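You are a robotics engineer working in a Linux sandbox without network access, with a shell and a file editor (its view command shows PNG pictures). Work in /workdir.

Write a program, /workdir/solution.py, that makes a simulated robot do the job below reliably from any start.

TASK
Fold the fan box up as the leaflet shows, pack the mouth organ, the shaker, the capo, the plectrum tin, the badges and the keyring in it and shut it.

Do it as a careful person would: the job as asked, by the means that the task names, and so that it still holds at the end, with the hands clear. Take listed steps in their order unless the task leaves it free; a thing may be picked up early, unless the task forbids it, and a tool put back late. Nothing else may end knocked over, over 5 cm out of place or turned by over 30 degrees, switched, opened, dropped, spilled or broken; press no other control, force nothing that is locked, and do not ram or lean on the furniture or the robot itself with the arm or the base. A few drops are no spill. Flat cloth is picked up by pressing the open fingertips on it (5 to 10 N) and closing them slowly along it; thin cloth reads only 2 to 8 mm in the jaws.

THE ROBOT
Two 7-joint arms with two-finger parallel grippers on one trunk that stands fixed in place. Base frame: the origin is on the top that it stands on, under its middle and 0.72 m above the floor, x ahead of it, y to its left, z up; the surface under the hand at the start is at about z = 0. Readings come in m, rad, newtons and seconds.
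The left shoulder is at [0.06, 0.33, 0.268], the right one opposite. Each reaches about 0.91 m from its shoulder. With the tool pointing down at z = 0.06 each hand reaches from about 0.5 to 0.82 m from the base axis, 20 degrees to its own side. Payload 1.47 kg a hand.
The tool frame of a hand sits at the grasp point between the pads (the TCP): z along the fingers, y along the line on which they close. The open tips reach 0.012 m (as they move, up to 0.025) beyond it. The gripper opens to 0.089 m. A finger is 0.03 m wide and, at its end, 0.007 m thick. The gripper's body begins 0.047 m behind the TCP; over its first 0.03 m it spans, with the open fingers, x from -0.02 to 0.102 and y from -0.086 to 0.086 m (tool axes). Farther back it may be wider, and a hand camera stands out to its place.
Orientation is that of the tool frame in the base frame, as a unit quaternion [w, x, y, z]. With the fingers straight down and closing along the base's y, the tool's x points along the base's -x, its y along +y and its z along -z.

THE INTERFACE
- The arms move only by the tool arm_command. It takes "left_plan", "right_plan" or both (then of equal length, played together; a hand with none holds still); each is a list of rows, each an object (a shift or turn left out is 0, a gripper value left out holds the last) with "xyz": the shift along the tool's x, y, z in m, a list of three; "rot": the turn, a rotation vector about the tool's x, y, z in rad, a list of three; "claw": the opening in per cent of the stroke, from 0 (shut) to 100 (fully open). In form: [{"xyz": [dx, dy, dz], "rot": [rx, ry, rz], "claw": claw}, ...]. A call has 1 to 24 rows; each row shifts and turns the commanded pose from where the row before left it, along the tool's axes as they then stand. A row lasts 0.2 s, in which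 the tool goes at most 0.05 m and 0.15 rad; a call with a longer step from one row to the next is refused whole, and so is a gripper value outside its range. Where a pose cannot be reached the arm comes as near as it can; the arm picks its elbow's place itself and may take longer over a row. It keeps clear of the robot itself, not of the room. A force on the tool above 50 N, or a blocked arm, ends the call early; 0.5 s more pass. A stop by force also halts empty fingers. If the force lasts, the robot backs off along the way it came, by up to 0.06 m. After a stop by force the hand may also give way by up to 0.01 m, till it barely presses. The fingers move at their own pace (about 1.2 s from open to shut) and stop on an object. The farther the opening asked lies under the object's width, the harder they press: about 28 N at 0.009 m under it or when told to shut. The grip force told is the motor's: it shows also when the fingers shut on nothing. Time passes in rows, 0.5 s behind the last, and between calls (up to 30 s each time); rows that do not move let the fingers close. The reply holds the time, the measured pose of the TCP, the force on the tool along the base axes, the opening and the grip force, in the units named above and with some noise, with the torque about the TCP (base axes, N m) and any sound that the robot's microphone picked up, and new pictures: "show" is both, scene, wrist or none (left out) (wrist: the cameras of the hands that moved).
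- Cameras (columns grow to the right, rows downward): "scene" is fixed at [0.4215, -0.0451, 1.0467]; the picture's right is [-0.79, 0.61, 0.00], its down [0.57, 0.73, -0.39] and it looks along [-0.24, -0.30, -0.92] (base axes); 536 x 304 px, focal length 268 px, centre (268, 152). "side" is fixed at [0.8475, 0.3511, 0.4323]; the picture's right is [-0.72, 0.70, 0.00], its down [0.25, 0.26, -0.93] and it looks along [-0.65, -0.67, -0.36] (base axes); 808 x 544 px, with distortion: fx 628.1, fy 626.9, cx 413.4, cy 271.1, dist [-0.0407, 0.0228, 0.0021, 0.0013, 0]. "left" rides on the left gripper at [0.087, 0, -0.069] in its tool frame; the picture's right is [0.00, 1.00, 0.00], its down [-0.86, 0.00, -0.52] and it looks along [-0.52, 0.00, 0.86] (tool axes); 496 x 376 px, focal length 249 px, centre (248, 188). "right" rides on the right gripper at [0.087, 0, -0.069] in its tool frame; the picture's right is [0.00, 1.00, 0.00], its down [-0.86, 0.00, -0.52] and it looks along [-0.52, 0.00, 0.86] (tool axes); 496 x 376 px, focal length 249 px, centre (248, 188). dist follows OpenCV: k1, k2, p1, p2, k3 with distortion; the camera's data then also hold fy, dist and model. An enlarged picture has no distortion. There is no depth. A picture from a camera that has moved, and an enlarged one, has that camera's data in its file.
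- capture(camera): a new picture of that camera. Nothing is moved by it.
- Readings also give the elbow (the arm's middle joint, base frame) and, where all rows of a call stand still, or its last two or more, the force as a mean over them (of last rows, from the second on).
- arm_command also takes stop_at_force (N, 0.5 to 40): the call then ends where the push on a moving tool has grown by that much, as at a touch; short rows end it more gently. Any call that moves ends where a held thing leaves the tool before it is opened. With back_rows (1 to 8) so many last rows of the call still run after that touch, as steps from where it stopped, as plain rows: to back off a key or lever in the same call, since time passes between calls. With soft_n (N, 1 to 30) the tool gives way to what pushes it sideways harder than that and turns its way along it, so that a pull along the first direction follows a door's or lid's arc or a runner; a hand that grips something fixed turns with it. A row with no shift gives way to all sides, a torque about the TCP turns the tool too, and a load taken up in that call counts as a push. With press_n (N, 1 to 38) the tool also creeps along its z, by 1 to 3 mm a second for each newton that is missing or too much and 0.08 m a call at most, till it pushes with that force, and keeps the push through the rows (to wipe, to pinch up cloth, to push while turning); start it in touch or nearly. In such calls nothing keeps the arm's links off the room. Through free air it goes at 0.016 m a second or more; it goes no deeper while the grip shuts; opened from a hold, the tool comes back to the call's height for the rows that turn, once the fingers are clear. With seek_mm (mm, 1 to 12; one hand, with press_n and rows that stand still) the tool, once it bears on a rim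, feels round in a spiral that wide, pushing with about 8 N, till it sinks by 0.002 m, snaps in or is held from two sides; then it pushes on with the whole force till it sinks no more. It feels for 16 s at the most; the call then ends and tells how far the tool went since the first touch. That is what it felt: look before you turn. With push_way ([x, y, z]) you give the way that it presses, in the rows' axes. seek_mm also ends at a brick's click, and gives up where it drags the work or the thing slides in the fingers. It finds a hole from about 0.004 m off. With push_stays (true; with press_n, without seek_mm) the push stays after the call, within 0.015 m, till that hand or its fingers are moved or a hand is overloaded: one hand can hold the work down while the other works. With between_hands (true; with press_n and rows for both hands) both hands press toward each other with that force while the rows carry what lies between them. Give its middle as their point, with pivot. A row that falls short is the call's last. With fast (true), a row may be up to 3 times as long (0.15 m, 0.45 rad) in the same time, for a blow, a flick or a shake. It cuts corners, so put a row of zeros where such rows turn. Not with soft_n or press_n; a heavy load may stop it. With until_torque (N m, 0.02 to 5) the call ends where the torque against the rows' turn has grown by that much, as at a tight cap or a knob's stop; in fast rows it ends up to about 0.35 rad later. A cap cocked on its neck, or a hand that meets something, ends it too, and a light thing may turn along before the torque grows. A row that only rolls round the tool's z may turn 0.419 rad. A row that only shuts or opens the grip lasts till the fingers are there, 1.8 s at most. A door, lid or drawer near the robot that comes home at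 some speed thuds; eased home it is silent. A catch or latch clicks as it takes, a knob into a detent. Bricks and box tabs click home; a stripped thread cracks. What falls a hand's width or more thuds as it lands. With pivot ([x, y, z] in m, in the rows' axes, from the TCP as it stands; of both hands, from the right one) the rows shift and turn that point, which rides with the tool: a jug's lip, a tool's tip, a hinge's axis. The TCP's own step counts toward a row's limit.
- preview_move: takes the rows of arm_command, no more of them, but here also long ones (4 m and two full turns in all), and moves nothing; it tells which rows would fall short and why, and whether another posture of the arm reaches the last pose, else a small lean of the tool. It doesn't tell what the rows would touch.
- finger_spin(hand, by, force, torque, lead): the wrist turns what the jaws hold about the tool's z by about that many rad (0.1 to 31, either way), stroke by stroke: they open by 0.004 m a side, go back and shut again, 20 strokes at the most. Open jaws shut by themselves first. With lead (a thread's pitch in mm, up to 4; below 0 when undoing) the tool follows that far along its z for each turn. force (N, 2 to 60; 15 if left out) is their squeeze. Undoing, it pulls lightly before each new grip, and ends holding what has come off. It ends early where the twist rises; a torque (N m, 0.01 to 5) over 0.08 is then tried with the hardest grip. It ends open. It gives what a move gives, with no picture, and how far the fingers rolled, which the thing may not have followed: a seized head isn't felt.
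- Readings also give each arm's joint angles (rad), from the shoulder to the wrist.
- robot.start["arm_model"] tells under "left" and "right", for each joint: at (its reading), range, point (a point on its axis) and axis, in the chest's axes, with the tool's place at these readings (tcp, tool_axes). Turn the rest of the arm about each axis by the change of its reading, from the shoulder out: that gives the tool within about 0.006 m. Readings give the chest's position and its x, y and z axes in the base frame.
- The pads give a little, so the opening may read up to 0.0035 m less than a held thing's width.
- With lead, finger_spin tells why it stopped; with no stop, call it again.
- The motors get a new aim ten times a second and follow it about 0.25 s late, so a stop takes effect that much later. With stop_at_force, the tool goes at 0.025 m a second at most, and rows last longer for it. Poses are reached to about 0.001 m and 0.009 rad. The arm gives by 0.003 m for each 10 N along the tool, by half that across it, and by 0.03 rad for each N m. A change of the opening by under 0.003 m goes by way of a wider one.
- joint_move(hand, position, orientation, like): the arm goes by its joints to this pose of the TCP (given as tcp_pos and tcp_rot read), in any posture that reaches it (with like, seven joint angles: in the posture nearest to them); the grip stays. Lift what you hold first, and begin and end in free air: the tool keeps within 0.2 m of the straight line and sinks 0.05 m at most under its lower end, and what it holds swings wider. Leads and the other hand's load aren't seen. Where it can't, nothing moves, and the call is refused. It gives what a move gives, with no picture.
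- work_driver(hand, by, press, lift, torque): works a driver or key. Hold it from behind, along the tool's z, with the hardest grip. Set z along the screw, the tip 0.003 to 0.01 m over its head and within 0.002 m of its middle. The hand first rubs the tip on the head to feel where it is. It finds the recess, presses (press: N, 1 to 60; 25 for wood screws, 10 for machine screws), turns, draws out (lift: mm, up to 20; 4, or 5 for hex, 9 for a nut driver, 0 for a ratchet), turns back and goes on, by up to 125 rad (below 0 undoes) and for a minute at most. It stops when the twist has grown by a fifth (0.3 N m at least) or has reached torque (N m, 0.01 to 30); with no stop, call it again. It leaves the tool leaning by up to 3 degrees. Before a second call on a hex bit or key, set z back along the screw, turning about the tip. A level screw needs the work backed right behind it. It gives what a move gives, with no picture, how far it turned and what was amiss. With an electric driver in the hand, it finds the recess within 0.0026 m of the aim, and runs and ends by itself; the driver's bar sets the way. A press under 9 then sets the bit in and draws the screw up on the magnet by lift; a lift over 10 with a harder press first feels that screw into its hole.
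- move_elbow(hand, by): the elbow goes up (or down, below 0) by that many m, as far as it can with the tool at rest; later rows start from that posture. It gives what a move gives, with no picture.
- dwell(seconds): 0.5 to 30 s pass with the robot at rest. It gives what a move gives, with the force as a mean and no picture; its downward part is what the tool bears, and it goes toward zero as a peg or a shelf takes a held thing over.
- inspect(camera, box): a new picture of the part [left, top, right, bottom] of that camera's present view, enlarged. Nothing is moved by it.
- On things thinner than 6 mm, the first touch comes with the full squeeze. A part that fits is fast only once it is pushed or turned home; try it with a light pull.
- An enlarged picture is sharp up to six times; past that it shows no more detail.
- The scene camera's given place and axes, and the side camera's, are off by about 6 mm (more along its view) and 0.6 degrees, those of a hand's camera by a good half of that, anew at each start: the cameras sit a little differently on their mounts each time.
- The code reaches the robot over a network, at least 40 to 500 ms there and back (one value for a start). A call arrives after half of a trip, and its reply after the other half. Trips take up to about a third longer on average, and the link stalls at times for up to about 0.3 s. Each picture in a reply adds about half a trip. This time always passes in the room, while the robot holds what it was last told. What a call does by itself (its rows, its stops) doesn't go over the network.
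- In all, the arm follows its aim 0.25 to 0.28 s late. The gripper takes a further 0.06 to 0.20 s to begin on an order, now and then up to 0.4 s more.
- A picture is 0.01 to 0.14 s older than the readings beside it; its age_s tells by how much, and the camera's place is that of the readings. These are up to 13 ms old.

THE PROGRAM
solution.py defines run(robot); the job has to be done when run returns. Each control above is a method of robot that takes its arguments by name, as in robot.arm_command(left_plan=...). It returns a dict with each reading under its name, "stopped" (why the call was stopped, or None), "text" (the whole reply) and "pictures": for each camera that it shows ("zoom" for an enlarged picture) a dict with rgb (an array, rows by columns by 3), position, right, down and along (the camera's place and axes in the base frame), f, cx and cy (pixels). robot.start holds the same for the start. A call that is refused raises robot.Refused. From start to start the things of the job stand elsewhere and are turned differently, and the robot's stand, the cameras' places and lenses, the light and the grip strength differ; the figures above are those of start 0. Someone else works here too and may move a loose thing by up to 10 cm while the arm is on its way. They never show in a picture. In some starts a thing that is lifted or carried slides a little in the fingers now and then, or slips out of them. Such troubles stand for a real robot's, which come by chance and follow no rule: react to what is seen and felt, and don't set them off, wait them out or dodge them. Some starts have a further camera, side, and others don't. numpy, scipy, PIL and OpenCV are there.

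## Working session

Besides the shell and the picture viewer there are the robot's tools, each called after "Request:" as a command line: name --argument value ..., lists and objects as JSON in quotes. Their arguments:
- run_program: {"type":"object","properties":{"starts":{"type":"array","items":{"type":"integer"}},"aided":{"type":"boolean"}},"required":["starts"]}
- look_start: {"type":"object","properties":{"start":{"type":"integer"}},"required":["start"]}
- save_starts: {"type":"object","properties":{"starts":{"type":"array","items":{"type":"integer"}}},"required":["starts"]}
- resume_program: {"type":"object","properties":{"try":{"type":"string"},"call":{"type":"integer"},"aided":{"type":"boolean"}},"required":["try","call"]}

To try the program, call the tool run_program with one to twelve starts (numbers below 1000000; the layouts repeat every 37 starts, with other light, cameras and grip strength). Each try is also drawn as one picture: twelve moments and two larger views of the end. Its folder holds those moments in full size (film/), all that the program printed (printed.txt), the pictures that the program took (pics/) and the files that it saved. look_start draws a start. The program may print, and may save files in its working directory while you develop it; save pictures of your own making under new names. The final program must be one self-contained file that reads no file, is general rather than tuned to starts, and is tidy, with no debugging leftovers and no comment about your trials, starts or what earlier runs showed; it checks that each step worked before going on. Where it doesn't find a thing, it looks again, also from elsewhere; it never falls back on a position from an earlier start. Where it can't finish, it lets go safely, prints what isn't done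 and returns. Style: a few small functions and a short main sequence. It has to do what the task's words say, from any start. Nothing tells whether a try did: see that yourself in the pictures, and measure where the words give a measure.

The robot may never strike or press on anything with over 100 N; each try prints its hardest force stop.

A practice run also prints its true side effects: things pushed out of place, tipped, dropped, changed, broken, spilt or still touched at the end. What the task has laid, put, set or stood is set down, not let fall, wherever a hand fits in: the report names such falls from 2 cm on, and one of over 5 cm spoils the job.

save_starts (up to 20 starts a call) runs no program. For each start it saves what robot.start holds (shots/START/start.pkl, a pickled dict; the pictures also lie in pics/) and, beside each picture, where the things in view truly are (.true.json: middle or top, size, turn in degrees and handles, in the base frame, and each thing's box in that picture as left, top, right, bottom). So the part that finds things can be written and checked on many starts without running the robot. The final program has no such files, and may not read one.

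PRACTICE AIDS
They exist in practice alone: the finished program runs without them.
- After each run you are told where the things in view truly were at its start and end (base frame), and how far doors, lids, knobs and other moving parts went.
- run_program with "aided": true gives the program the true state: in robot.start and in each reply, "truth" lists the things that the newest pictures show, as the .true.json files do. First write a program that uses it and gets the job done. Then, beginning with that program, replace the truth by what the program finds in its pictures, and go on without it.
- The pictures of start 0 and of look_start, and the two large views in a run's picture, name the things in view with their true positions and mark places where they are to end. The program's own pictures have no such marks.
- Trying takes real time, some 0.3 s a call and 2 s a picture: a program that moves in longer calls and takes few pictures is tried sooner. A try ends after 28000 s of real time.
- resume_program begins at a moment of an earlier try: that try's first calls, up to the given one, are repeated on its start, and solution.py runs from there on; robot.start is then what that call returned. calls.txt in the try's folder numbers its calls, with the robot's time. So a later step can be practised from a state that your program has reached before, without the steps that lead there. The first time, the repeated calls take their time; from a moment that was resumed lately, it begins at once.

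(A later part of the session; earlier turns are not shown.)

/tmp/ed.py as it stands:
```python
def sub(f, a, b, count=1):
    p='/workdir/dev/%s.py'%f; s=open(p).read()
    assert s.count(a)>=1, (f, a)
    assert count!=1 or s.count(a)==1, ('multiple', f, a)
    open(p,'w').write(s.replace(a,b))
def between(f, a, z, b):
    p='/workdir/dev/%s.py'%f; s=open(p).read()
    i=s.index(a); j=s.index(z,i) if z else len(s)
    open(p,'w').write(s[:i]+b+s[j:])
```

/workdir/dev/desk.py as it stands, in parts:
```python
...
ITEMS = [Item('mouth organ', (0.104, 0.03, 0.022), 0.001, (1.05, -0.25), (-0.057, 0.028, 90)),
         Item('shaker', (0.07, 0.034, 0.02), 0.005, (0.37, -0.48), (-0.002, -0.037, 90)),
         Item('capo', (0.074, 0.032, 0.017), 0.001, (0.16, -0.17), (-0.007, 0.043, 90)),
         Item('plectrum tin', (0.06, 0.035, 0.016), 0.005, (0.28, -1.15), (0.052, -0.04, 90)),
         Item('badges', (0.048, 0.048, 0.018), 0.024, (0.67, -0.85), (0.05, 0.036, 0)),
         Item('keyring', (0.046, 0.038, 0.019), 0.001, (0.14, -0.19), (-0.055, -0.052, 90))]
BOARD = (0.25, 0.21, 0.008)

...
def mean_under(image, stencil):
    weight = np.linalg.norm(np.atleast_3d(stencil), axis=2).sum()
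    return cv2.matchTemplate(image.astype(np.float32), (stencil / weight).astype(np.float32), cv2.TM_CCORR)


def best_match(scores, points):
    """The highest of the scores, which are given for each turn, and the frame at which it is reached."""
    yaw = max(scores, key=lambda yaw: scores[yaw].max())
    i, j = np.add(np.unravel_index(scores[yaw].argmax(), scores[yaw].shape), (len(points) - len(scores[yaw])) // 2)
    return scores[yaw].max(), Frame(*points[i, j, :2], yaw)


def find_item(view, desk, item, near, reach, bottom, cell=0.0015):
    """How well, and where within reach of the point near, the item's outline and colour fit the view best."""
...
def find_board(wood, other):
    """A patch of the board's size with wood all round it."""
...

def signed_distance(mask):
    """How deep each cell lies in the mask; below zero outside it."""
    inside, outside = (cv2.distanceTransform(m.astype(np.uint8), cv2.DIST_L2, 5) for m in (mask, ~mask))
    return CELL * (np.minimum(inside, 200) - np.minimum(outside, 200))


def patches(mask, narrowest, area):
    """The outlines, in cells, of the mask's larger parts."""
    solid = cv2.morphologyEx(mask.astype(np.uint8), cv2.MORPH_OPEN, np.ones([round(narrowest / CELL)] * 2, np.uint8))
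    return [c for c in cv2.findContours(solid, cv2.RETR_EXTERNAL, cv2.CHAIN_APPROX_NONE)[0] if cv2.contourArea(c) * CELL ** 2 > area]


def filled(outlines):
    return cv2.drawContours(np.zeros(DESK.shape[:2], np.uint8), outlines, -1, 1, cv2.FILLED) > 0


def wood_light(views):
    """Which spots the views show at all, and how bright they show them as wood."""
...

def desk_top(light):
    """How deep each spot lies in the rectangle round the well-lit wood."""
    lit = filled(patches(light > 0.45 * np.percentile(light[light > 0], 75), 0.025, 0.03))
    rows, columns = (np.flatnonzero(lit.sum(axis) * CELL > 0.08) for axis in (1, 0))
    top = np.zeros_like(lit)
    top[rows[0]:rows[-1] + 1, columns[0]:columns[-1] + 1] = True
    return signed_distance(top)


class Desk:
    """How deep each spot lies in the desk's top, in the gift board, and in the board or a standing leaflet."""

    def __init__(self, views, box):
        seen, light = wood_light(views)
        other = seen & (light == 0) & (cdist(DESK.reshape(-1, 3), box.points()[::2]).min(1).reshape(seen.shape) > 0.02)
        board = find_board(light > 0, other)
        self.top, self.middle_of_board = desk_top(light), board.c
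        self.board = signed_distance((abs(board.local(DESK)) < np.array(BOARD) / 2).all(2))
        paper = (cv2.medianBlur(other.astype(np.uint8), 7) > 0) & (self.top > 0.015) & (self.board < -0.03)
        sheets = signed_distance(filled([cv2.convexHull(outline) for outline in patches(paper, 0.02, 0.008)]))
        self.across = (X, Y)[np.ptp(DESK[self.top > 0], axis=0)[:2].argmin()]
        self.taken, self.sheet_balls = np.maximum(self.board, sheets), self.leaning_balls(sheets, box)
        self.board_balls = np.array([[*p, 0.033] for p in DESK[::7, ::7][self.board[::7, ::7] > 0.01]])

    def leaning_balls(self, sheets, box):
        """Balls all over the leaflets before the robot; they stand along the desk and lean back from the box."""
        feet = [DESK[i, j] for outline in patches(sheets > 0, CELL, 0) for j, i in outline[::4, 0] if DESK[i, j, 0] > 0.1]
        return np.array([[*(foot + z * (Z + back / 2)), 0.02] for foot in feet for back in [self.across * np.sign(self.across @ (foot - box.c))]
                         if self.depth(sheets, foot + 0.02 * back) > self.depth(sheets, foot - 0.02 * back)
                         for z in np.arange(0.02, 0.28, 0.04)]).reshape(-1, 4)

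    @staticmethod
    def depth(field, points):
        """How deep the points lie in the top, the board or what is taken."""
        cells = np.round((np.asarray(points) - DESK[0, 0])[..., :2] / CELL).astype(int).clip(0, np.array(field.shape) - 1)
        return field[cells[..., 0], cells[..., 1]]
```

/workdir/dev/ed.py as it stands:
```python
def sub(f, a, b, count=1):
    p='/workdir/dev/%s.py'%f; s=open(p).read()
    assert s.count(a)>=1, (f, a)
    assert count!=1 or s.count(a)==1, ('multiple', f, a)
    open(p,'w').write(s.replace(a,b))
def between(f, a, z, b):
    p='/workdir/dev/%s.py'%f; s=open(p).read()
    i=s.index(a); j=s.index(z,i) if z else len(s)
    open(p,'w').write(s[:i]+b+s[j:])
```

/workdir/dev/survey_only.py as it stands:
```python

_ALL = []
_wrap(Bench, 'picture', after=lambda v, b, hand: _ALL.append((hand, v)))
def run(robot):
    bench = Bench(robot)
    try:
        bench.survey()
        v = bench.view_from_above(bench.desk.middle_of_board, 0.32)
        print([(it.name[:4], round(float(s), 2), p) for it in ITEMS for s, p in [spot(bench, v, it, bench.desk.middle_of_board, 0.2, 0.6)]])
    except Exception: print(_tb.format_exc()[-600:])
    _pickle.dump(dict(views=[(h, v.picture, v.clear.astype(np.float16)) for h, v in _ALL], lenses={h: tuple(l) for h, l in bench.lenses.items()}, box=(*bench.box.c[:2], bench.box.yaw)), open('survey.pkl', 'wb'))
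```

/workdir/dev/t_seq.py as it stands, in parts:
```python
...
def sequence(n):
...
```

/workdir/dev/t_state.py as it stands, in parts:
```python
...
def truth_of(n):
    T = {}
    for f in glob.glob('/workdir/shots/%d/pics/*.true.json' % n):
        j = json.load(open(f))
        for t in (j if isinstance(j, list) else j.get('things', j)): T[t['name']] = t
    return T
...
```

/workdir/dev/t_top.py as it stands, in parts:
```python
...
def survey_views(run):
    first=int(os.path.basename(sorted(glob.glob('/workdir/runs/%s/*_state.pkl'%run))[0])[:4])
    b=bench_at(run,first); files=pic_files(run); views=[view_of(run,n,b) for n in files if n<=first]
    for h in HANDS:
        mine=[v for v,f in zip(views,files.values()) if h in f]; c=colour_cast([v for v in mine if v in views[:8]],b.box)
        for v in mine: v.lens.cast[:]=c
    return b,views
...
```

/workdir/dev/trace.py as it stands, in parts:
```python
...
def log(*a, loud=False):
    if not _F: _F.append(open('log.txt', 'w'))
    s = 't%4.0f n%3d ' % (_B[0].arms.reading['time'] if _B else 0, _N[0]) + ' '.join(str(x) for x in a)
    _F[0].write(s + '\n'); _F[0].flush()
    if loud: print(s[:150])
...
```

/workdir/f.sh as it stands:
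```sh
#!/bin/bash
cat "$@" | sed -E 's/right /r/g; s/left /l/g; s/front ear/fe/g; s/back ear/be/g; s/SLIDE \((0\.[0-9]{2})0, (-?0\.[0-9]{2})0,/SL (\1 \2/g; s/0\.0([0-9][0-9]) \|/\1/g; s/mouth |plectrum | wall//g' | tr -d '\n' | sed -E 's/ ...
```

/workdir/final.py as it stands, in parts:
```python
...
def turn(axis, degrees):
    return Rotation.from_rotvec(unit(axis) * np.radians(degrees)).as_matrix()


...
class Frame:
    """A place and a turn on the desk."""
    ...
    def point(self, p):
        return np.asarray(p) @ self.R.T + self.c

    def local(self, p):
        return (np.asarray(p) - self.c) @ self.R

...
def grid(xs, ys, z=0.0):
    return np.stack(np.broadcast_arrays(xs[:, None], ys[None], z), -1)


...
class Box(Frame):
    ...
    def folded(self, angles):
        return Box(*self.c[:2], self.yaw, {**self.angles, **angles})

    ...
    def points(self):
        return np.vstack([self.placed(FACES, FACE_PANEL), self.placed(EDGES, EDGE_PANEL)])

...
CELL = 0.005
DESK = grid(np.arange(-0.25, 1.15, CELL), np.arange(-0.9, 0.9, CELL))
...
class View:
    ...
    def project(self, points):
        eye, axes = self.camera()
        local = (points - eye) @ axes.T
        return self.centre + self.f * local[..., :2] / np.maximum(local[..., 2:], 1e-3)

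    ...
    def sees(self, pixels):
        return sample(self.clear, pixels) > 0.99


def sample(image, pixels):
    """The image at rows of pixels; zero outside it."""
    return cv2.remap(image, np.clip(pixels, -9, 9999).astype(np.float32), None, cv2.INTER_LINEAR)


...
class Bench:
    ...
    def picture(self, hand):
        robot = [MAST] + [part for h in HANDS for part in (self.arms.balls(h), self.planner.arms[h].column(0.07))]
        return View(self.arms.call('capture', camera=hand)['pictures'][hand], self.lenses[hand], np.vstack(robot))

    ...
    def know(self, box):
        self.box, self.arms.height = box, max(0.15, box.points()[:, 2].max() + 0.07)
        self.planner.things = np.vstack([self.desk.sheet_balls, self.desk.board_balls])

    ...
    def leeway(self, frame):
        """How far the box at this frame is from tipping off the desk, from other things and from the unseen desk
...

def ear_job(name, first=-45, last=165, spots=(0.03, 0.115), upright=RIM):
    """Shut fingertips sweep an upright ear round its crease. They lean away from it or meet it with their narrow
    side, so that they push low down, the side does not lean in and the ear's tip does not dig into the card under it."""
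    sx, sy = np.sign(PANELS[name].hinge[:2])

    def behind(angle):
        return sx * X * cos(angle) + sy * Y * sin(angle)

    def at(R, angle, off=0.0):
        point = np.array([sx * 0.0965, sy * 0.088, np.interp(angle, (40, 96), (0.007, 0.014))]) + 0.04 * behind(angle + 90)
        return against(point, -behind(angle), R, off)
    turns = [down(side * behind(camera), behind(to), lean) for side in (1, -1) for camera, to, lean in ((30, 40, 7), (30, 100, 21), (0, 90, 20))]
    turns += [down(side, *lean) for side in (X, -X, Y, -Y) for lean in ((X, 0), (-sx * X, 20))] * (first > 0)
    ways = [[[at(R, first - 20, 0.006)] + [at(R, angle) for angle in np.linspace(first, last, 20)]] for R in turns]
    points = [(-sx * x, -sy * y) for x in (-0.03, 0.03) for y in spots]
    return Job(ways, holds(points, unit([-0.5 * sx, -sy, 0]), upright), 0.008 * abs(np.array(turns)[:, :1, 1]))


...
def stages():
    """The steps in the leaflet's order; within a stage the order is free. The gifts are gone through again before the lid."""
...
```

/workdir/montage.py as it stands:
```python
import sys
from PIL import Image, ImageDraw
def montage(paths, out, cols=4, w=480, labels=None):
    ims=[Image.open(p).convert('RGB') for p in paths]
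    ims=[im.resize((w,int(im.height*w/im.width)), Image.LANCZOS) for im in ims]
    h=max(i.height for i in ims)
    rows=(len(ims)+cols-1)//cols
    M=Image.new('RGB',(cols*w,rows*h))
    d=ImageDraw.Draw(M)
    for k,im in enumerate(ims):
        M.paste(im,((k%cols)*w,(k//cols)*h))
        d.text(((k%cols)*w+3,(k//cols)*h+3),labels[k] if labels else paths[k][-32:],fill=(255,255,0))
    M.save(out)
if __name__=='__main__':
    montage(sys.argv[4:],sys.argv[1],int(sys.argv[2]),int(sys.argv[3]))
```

View /tmp/m.png

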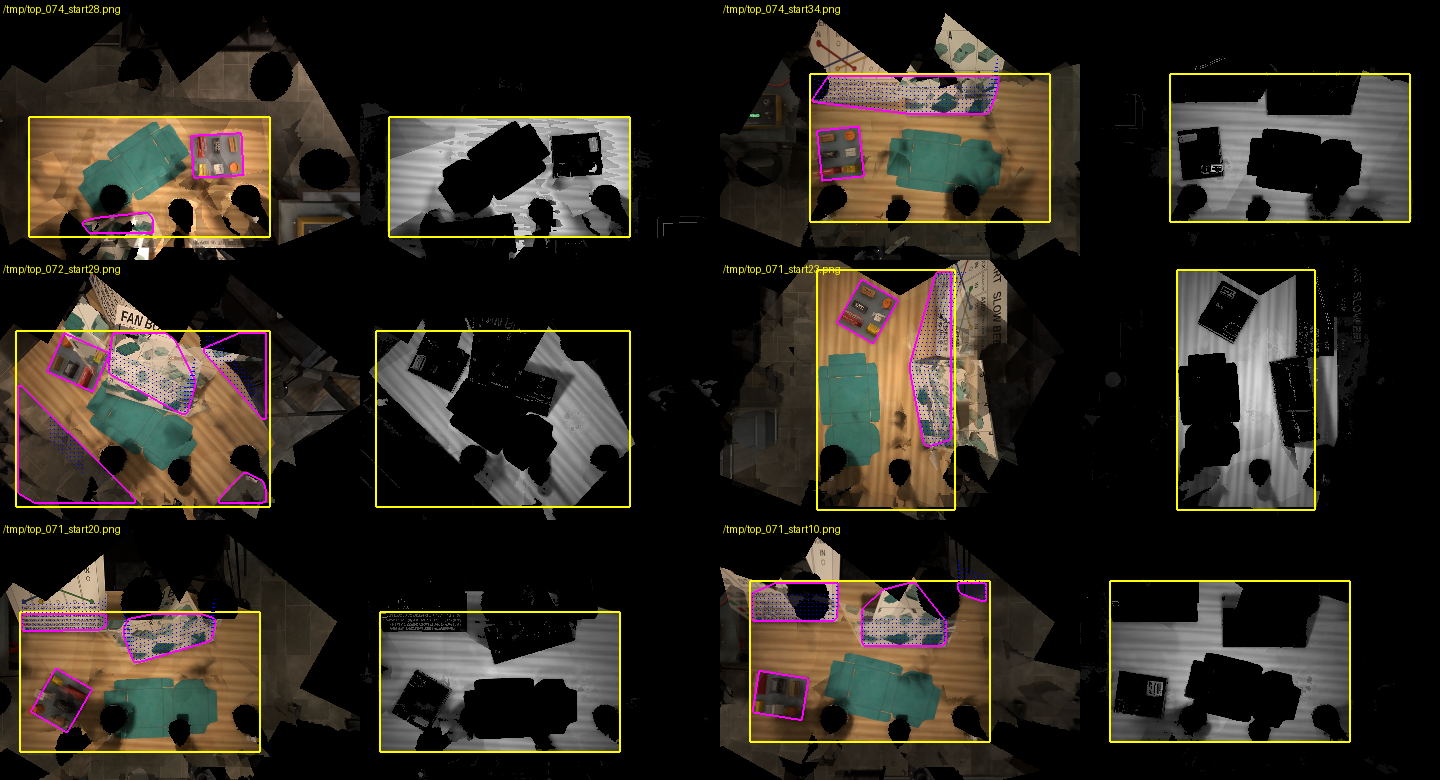

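```bash
cd /workdir && python3 - <<'E'
exec(open('/tmp/ed.py').read())
between('desk','def desk_top','class Desk','''def desk_top(light):
    """How deep each spot lies in the outline of the wood; the well-lit wood tells how far that reaches."""
    lit = filled(patches(light > 0.45 * np.percentile(light[light > 0], 75), 0.025, 0.03))
    rows, columns = (np.flatnonzero(lit.sum(axis) * CELL > 0.08) for axis in (1, 0))
    within = np.zeros_like(lit)
    within[rows[0]:rows[-1] + 1, columns[0]:columns[-1] + 1] = True
    return signed_distance(filled([cv2.convexHull(np.vstack(patches(within & (light > 0), 0.015, 0.002)))]))


''')
sub('fold','spots=(0.03, 0.115)','spots=(0.03, 0.122)')
E
./build.sh dev/trace.py dev/survey_only.py; python3 dev/t_top.py 074_start{28,34,30,33} 072_start29 071_start{23,20,10} > /dev/null; cat > dev/seqnew.py <<'E'
exec(open('/workdir/dev/t_top.py').read().split("if __name__")[0])
def bench_of(n):
    run=os.path.basename([r for r in sorted(glob.glob('/workdir/runs/0[7-9][0-9]_start%d'%n)) if os.path.exists(r+'/calls.txt')][-1])
    b,views=survey_views(run); b.desk=Desk(views,b.box); b.know(b.box)
    for it in ITEMS: b.places[it]=max((find_item(v,b.desk,it,b.desk.middle_of_board,0.15,0.008) for v in views[:4]+views[8:]),key=lambda s:s[0])[1]
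    return b
if __name__=='__main__':
    for n in sys.argv[1:]: sequence(int(n))
E
export OMP_NUM_THREADS=1 OPENBLAS_NUM_THREADS=1; (timeout 900 python3 dev/seqnew.py 29 > /tmp/s29.txt 2>&1 &); (timeout 900 python3 dev/seqnew.py 28 34 > /tmp/s28.txt 2>&1 &); sleep 100; ./f.sh /tmp/s29.txt /tmp/seq29.txt /tmp/s28.txt
```

```text
1736 final.py

start 29 (0.272, 0.250, 145) | (-0.008) SLIDE 0 0s | FAIL rside | (-0.034) SLIDE 0 5s | FAIL lside | rfe 07 (-0.032) SLIDE 0 8s | FAIL lfe | (-0.025) SLIDE 0 9s | FAIL lbe | (-0.049) SLIDE 0 8s | FAIL rbe | (-0.001) SLIDE 0 8s | FAIL front | (0.000) SLIDE 0 7s | FAIL inner | (-0.010) SLIDE 0 8s | FAIL lside | (-0.049) SLIDE 0 7s | FAIL rside | tabs 07 lbe 22 rbe 0.015
start 28 (0.243, 0.165, 34) | rside 23 lside 13 rfe 36 lfe 33 (-0.073) SL (0.26 0.16 4) 2s | rbe 40 (-0.125) SL (0.40 0.20 84) 2s | lbe 25 front 21 inner 16 lside 89 rside 66 (-0.506) SL (0.32 0.12 54) 1s | tabs 26 lbe 34 (-0.006) SL (0.32 0.08 34) 12s | rbe 32 (0.003) SL (0.18 0.08 -86) 9s | lwing 23 rwing 23 flap 47 (-0.010) SL (0.34 0.08 -86) 1s | back 30 organ 44 shaker 39 capo 61 tin 66 badges 28 keyring 40 (-0.350) SL (0.36 0.12 -26) 1s | lid 0.022 slides 7 time 33
start 34 (0.243, -0.146, 173) | lside 24 (0.006) SL (0.32 -0.04 143) 4s | rside 25 rfe 33 (-0.026) SL (0.28 -0.04 173) 2s | lfe 44 lbe 33 (-0.014) SL (0.34 -0.04 153) 1s | rbe 17 front 41 inner 35 rside 70 (0.006) SL (0.32 -0.04 153) 1s | lside 24 tabs 33 lbe 31 rbe 23 (0.005) SL (0.40 0.04 153) 1s | rwing 23 lwing 23 flap 50 (-0.001) SL (0.36 0.00 163) 11s | back 21 organ 12 shaker 48 capo 35 tin 39 badges 33 keyring 35 lid 0.016 slides 6 time 27
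```

View /tmp/m.png

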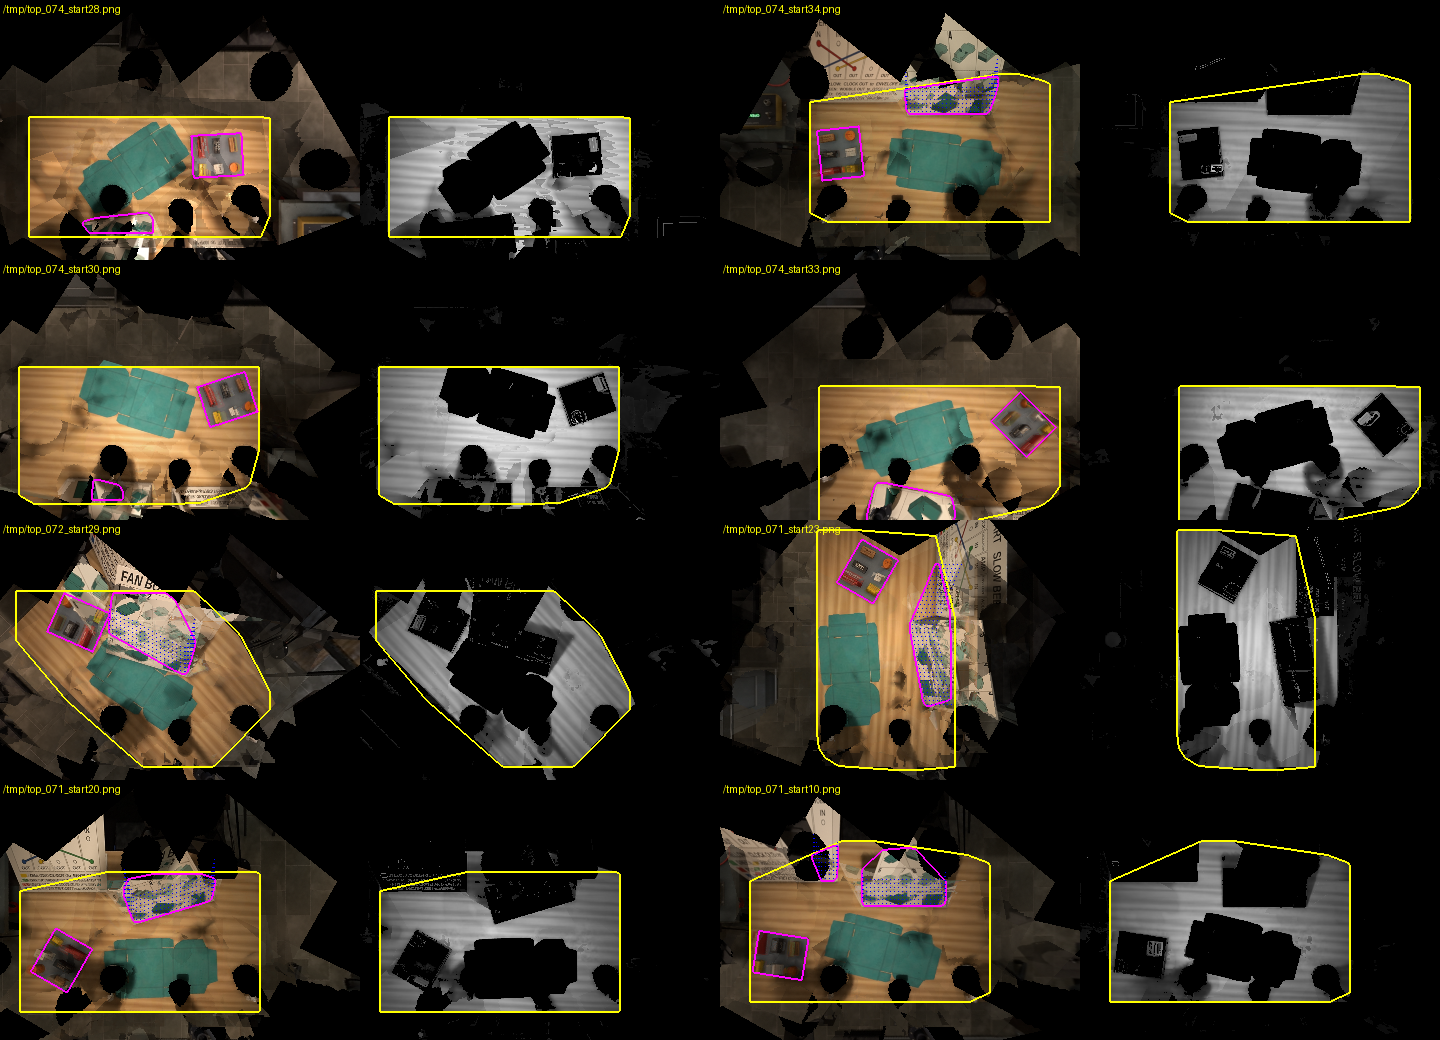

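```bash
cd /workdir && pkill -f seqnew; cat > /tmp/t8.py <<'E'
exec(open('/workdir/dev/seqnew.py').read().rsplit("if __name__",1)[0])
n=int(sys.argv[1]); L=Frame(*map(float,sys.argv[2:5])); base=bench_of
def sheet(L):
    loc=L.local(DESK); m=(abs(loc[...,0])<0.21)&(abs(loc[...,1])<0.0965)
    return signed_distance(m), np.array([[*L.point([x,-0.0965+z/2,z]),float(sys.argv[5])] for x in np.linspace(-0.2,0.2,21) for z in np.arange(0.015,0.26,0.03)])
def bench_of(n):
    b=base(n); t,balls=sheet(L); d=b.desk
    t2,b2=sheet(Frame(0.775,-0.27,-180) if n==23 else Frame(0.83,0.25,-135))
    d.taken=np.maximum(d.board,np.maximum(t,t2)); d.sheet_balls=np.vstack([balls,b2[::3]]); b.know(b.box); return b
sequence(n)
E
export OMP_NUM_THREADS=1 OPENBLAS_NUM_THREADS=1; (timeout 900 python3 /tmp/t8.py 29 0.452 0.125 -85 0.016 > /tmp/s29.txt 2>&1 &); (timeout 900 python3 /tmp/t8.py 23 0.315 -0.203 -178 0.016 > /tmp/s23.txt 2>&1 &); python3 - <<'E'
exec(open('/workdir/dev/t_state.py').read())
for n in (29,23,20,4,10,15,19,22,24):
    T=truth_of(n); print(n,[(k,t['centre'],t.get('yaw')) for k,t in T.items() if k in ('box leaflet','patch chart')])
E
sleep 150; ./f.sh /tmp/seq29.txt /tmp/seq23.txt; tail -3 /tmp/s29.txt | cut -c1-200
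```

```text
29 [('box leaflet', [0.415, 0.136, 0.135], -107.0)]
23 [('box leaflet', [0.309, -0.165, 0.133], -176.0)]
20 [('box leaflet', [0.472, 0.053, 0.133], -73.0)]
4 [('box leaflet', [0.56, 0.038, 0.133], -81.0)]
10 [('box leaflet', [0.504, -0.025, 0.133], -90.0)]
15 [('box leaflet', [0.603, 0.017, 0.133], -89.0)]
19 [('box leaflet', [0.573, 0.023, 0.133], -104.0)]
22 [('box leaflet', [0.526, 0.081, 0.133], -89.0)]
24 [('box leaflet', [0.579, -0.005, 0.133], -95.0)]

start 29 (0.272, 0.250, 145) | (-0.008) SLIDE 0 0s | FAIL rside | (-0.025) SLIDE 0 23s | FAIL lside | rfe 07 (-0.046) SLIDE 0 7s | FAIL lfe | (-0.007) SLIDE 0 11s | FAIL lbe | (-0.049) SLIDE 0 11s | FAIL rbe | (-0.008) SLIDE 0 12s | FAIL front | (-0.022) SLIDE 0 10s | FAIL inner | (-0.031) SLIDE 0 11s | FAIL lside | (-0.049) SLIDE 0 8s | FAIL rside | (-0.011) SLIDE 0 6s | FAIL tabs | lbe 18 rbe 09 (-0.000) SLIDE 0 8s | FAIL lwing | (-0.025) SLIDE 0 8s | FAIL rwing
start 23 (0.377, 0.251, 94) | (0.006) SL (0.38 0.12 94) 2s | lside 23 rside 21 rfe 25 lfe 21 lbe 25 (-0.021) SL (0.30 0.12 24) 4s | rbe 32 (0.005) SL (0.28 0.16 14) 1s | front 25 inner 45 lside 65 rside 65 (-0.054) SL (0.28 0.16 54) 5s | tabs 11 (-0.012) SL (0.42 0.04 64) 12s | lbe 29 rbe 17 rwing 23 lwing 17 (-0.021) SL (0.46 0.04 64) 39s | flap 09 (-0.002) SL (0.36 0.08 24) 2s | back 22 organ 21 shaker 12 capo 23 tin 43 badges 19 keyring 0.030
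```

```bash
cd /workdir && ./f.sh /tmp/s23.txt | tail -c 200; pkill -f t8.py; export OMP_NUM_THREADS=1 OPENBLAS_NUM_THREADS=1; (timeout 900 python3 /tmp/t8.py 23 0.309 -0.165 -176 0.016 > /tmp/s23.txt 2>&1 &); sed 's/^sequence(n)//' /tmp/t8.py > /tmp/t9.py; cat >> /tmp/t9.py <<'E'
b=bench_of(n); todo=stages(); rng=np.random.default_rng(0); b.desk.across=Y
for k,stage in enumerate(todo):
    for step in stage:
        if k in (0,1,2,3,6,8,9,10,18):
            res=[]; t0=time.time(); m=0
            while time.time()-t0<(12 if k in (6,18) else 7):
                f=Frame(rng.uniform(.15,.45),rng.uniform(-.3,.3),rng.uniform(0,360))
                if b.leeway(f).min()<0: continue
                plan=step.plan
                if k in (8,9): plan=[c.cell_contents for c in plan.__closure__ if isinstance(c.cell_contents,Step) and c.cell_contents.name==step.name][0].plan
                m+=1; r=plan(b,f)[0].room
                if r>0.004: res.append((f.yaw,f.c[0],f.c[1],r))
            res.sort(); print(step.name,len(res),'of',m,' '.join('[%.0f %.2f %.2f %d]'%(y,a,c,r*1000) for y,a,c,r in res[::max(1,len(res)//5)]),flush=True)
        if not (step.name.endswith(('side', 'back ear')) and b.box[step.name] > 0): b.know(b.box.folded(AFTER.get(step.name,{})))
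E
echo; python3 /tmp/t9.py 29 0.452 0.125 -85 0.016; ./f.sh /tmp/seq23.txt
```

```text
ng 17 (-0.021) SL (0.46 0.04 64) 39s | flap 09 (-0.002) SL (0.36 0.08 24) 2s | back 22 organ 21 shaker 12 capo 23 tin 43 badges 19 keyring 30 (-0.016) SL (0.32 0.20 24) 5s | lid 0.019 slides 8 time 82
right side 29 of 75 [0 0.18 -0.06 14] [22 0.28 -0.29 14] [32 0.23 -0.19 14] [63 0.25 -0.26 14] [86 0.32 -0.28 26] [134 0.20 -0.23 12]
left side 33 of 74 [45 0.30 -0.23 6] [52 0.33 -0.22 19] [70 0.34 -0.22 29] [104 0.35 -0.27 16] [195 0.24 -0.22 11] [250 0.16 -0.18 14]
right front ear 35 of 136 [2 0.20 -0.01 7] [17 0.16 0.09 4] [35 0.27 -0.21 43] [48 0.28 -0.24 45] [61 0.32 -0.28 18]
left front ear 56 of 136 [37 0.32 -0.27 52] [70 0.34 -0.24 61] [128 0.18 -0.22 16] [219 0.24 -0.13 28] [235 0.26 -0.18 32] [274 0.33 -0.26 14]
right back ear 54 of 132 [2 0.17 -0.17 30] [29 0.21 -0.18 40] [44 0.19 -0.13 17] [83 0.27 -0.27 4] [247 0.33 -0.23 56] [270 0.29 -0.24 38]
left back ear 40 of 138 [16 0.25 -0.22 4] [173 0.18 0.09 17] [197 0.22 -0.20 32] [215 0.15 -0.12 15] [234 0.29 -0.21 16]
front wall 95 of 140 [0 0.21 0.21 32] [33 0.15 -0.09 11] [87 0.37 -0.24 19] [180 0.22 -0.08 31] [201 0.22 -0.19 33]
tabs 58 of 218 [3 0.20 0.08 5] [21 0.23 -0.21 20] [33 0.23 -0.24 6] [41 0.21 -0.10 22] [70 0.22 -0.22 12] [186 0.24 -0.22 9]
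right wing 3 of 61 [23 0.24 -0.26 5] [89 0.43 -0.21 18] [183 0.23 0.02 11]
left wing 7 of 63 [12 0.30 -0.29 6] [171 0.19 0.12 16] [178 0.21 0.14 13] [178 0.19 0.16 12] [178 0.24 -0.04 9] [183 0.19 0.11 14] [195 0.17 0.08 15]
flap 21 of 73 [4 0.24 -0.08 10] [19 0.29 -0.22 43] [40 0.35 -0.25 32] [181 0.16 0.06 16] [197 0.23 -0.06 25] [357 0.20 0.08 16]
back wall 78 of 169 [4 0.24 0.03 7] [184 0.25 -0.04 17] [201 0.27 -0.25 13] [214 0.25 -0.28 18] [240 0.24 -0.23 11] [273 0.36 -0.24 14]
lid 48 of 246 [2 0.27 -0.30 13] [15 0.26 -0.22 5] [178 0.25 -0.08 16] [188 0.25 -0.13 13] [194 0.24 -0.06 13] [206 0.22 -0.24 4]

start 23 (0.377, 0.251, 94) | lside 12 (-1.000) SL (0.32 0.16 94) 1s | rside 26 rfe 37 lfe 31 lbe 28 (-0.075) SL (0.38 0.16 54) 3s | rbe 22 front 23 inner 17 rside 71 lside 66 (-0.030) SL (0.26 0.20 64) 5s | tabs 15 (-0.028) SL (0.40 0.08 64) 15s | lbe 33 rbe 29 rwing 18 lwing 0.011
```

```bash
cd /workdir && ./f.sh /tmp/seq23.txt | tail -c 250; python3 - <<'E'
exec(open('/tmp/ed.py').read())
sub('desk','BOARD = (0.25, 0.21, 0.008)','''BOARD, STAND = (0.25, 0.21, 0.008), (0.42, 0.19)
SHEET = np.array([(x, z / 2, z) for x in np.linspace(-0.205, 0.205, 20) for z in np.linspace(0.015, 0.26, 10)])''')
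sub('desk','def signed_distance','''def find_sheets(paper, bare, box):
    """The leaflets that stand before the robot and lean back from the box: the middle of the foot of each, with y to its back."""
    steps, scores = np.arange(-48, 49) * CELL, {}
    middles = DESK[48:-48, 48:-48]
    for yaw in range(0, 360, 2):
        x, y, _ = np.moveaxis(grid(steps, steps) @ turn(Z, yaw), 2, 0)
        foot, near = (abs(x) < STAND[0] / 2) & (abs(y - 0.02) < 0.02), (abs(x) < 0.235) & (abs(y) < 0.025)
        scores[yaw] = mean_under(paper, foot) * mean_under(bare, near & ~foot) * ((middles - box.c) @ turn(Z, yaw) @ Y > 0)
    while (found := best_match(scores, DESK))[0] > 0.45:
        print('sheet', found)
        yield found[1]
        scores = {yaw: score * (np.linalg.norm(middles - found[1].point(0.1 * Y), axis=2) > 0.36) for yaw, score in scores.items()}


def signed_distance''')
between('desk','class Desk','    @staticmethod','''def pale(view, level):
    """The spots at which the view shows something as bright as this level, other than card."""
    pixels = view.project(DESK)
    return view.sees(pixels) & (sample(view.teal, pixels) < 0.1) & (sample(view.colour, pixels)[..., 1] > np.log(level))


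class Desk:
    """How deep each spot lies in the desk's top, in the gift board, and in the board or anything else that stands there."""

    def __init__(self, views, box):
        seen, light = wood_light(views)
        other = seen & (light == 0) & (cdist(DESK.reshape(-1, 3), box.points()[::2]).min(1).reshape(seen.shape) > 0.02)
        board = find_board(light > 0, other)
        self.top, self.middle_of_board = desk_top(light), board.c
        self.board = signed_distance((abs(board.local(DESK)) < np.array(BOARD) / 2).all(2))
        self.across = (X, Y)[np.ptp(DESK[self.top > 0], axis=0)[:2].argmin()]
        paper = np.any([pale(view, 0.6 * np.median(light[light > 0])) for view in views], 0) & (light == 0) & (self.board < -0.01)
        sheets = list(find_sheets(paper, ~paper & ~other & seen & (self.top > 0), box))
        stands = [(abs(sheet.local(DESK)[..., :2] - (0, STAND[1] / 2)) < np.array(STAND) / 2).all(2) for sheet in sheets]
        things = filled(patches(other & (self.top > 0.015) & (self.board < -0.03), 0.02, 0.008))
        self.taken = signed_distance(np.any([self.board > 0, things, *stands], 0))
        self.sheet_balls = np.array([[*p, 0.017] for sheet in sheets for p in sheet.point(SHEET)]).reshape(-1, 4)
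        self.board_balls = np.array([[*p, 0.033] for p in DESK[::7, ::7][self.board[::7, ::7] > 0.01]])

''')
E
./build.sh dev/trace.py dev/survey_only.py; cat > /tmp/t10.py <<'E'
exec(open('/workdir/dev/t_top.py').read().split("if __name__")[0])
fs=[]
for run in sys.argv[1:]:
    n=int(run.split('start')[1]); print(run,[(k,(np.array(t['centre'][:2])+turn(Z,t['yaw'])[:2,1]*-0.0965).round(3),t['yaw']%360) for k,t in truth_of(n%37).items() if k in ('box leaflet','patch chart')])
    b,views=survey_views(run); d=Desk(views,b.box)
    if len(d.sheet_balls):
      for k in (1,2):
        v=views[k]; im=v.picture['rgb'].copy()
        for p in v.project(d.sheet_balls[:,:3]): cv2.circle(im,tuple(int(x) for x in p.clip(-99,999)),2,(255,0,255),-1)
        fs.append('/tmp/sh_%s_%d.png'%(run,k)); cv2.imwrite(fs[-1],im[...,::-1])
os.system('python3 /workdir/montage.py /tmp/m.png 4 380 '+' '.join(fs[:8]))
E
python3 /tmp/t10.py 071_start23 072_start29 071_start{20,10,22,7,9} 074_start{34,28,33,30,27}
```

```text
 66 (-0.030) SL (0.26 0.20 64) 5s | tabs 15 (-0.028) SL (0.40 0.08 64) 15s | lbe 33 rbe 29 rwing 18 lwing 11 (-0.011) SL (0.20 0.16 -86) 129s | flap 16 (-0.002) SL (0.34 0.08 -6) 18s | back 23 organ 35 shaker 17 capo 40 tin 39 badges 18 keyring 0.0361753 final.py
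071_start23 [('box leaflet', array([ 0.302, -0.069]), 184.0)]
sheet (np.float32(0.8880717), (0.325, -0.090, 190))
sheet (np.float32(0.6947322), (0.735, -0.185, 182))
sheet (np.float32(0.549101), (0.680, 0.410, 0))
072_start29 [('box leaflet', array([0.323, 0.164]), 253.0)]
sheet (np.float32(0.8017649), (0.320, 0.165, 254))
sheet (np.float32(0.7264321), (0.280, 0.655, 44))
071_start20 [('box leaflet', array([0.38 , 0.025]), 287.0)]
sheet (np.float32(0.8807265), (0.385, 0.025, 286))
sheet (np.float32(0.56997204), (0.490, 0.570, 270))
071_start10 [('box leaflet', array([ 0.408, -0.025]), 270.0)]
sheet (np.float32(0.8421851), (0.410, -0.025, 270))
sheet (np.float32(0.7030716), (0.535, 0.515, 270))
071_start22 [('box leaflet', array([0.43 , 0.079]), 271.0)]
sheet (np.float32(0.8420267), (0.430, 0.075, 272))
sheet (np.float32(0.8039894), (0.535, 0.520, 270))
sheet (np.float32(0.72620165), (0.325, -0.450, 180))
071_start7 []
sheet (np.float32(0.54946446), (0.510, -0.245, 270))
071_start9 []
074_start34 []
sheet (np.float32(0.83838683), (0.535, 0.200, 272))
sheet (np.float32(0.798179), (0.470, -0.250, 270))
074_start28 []
sheet (np.float32(0.753569), (0.460, -0.220, 270))
074_start33 []
sheet (np.float32(0.55881953), (0.415, -0.405, 270))
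074_start30 []
074_start27 []
```

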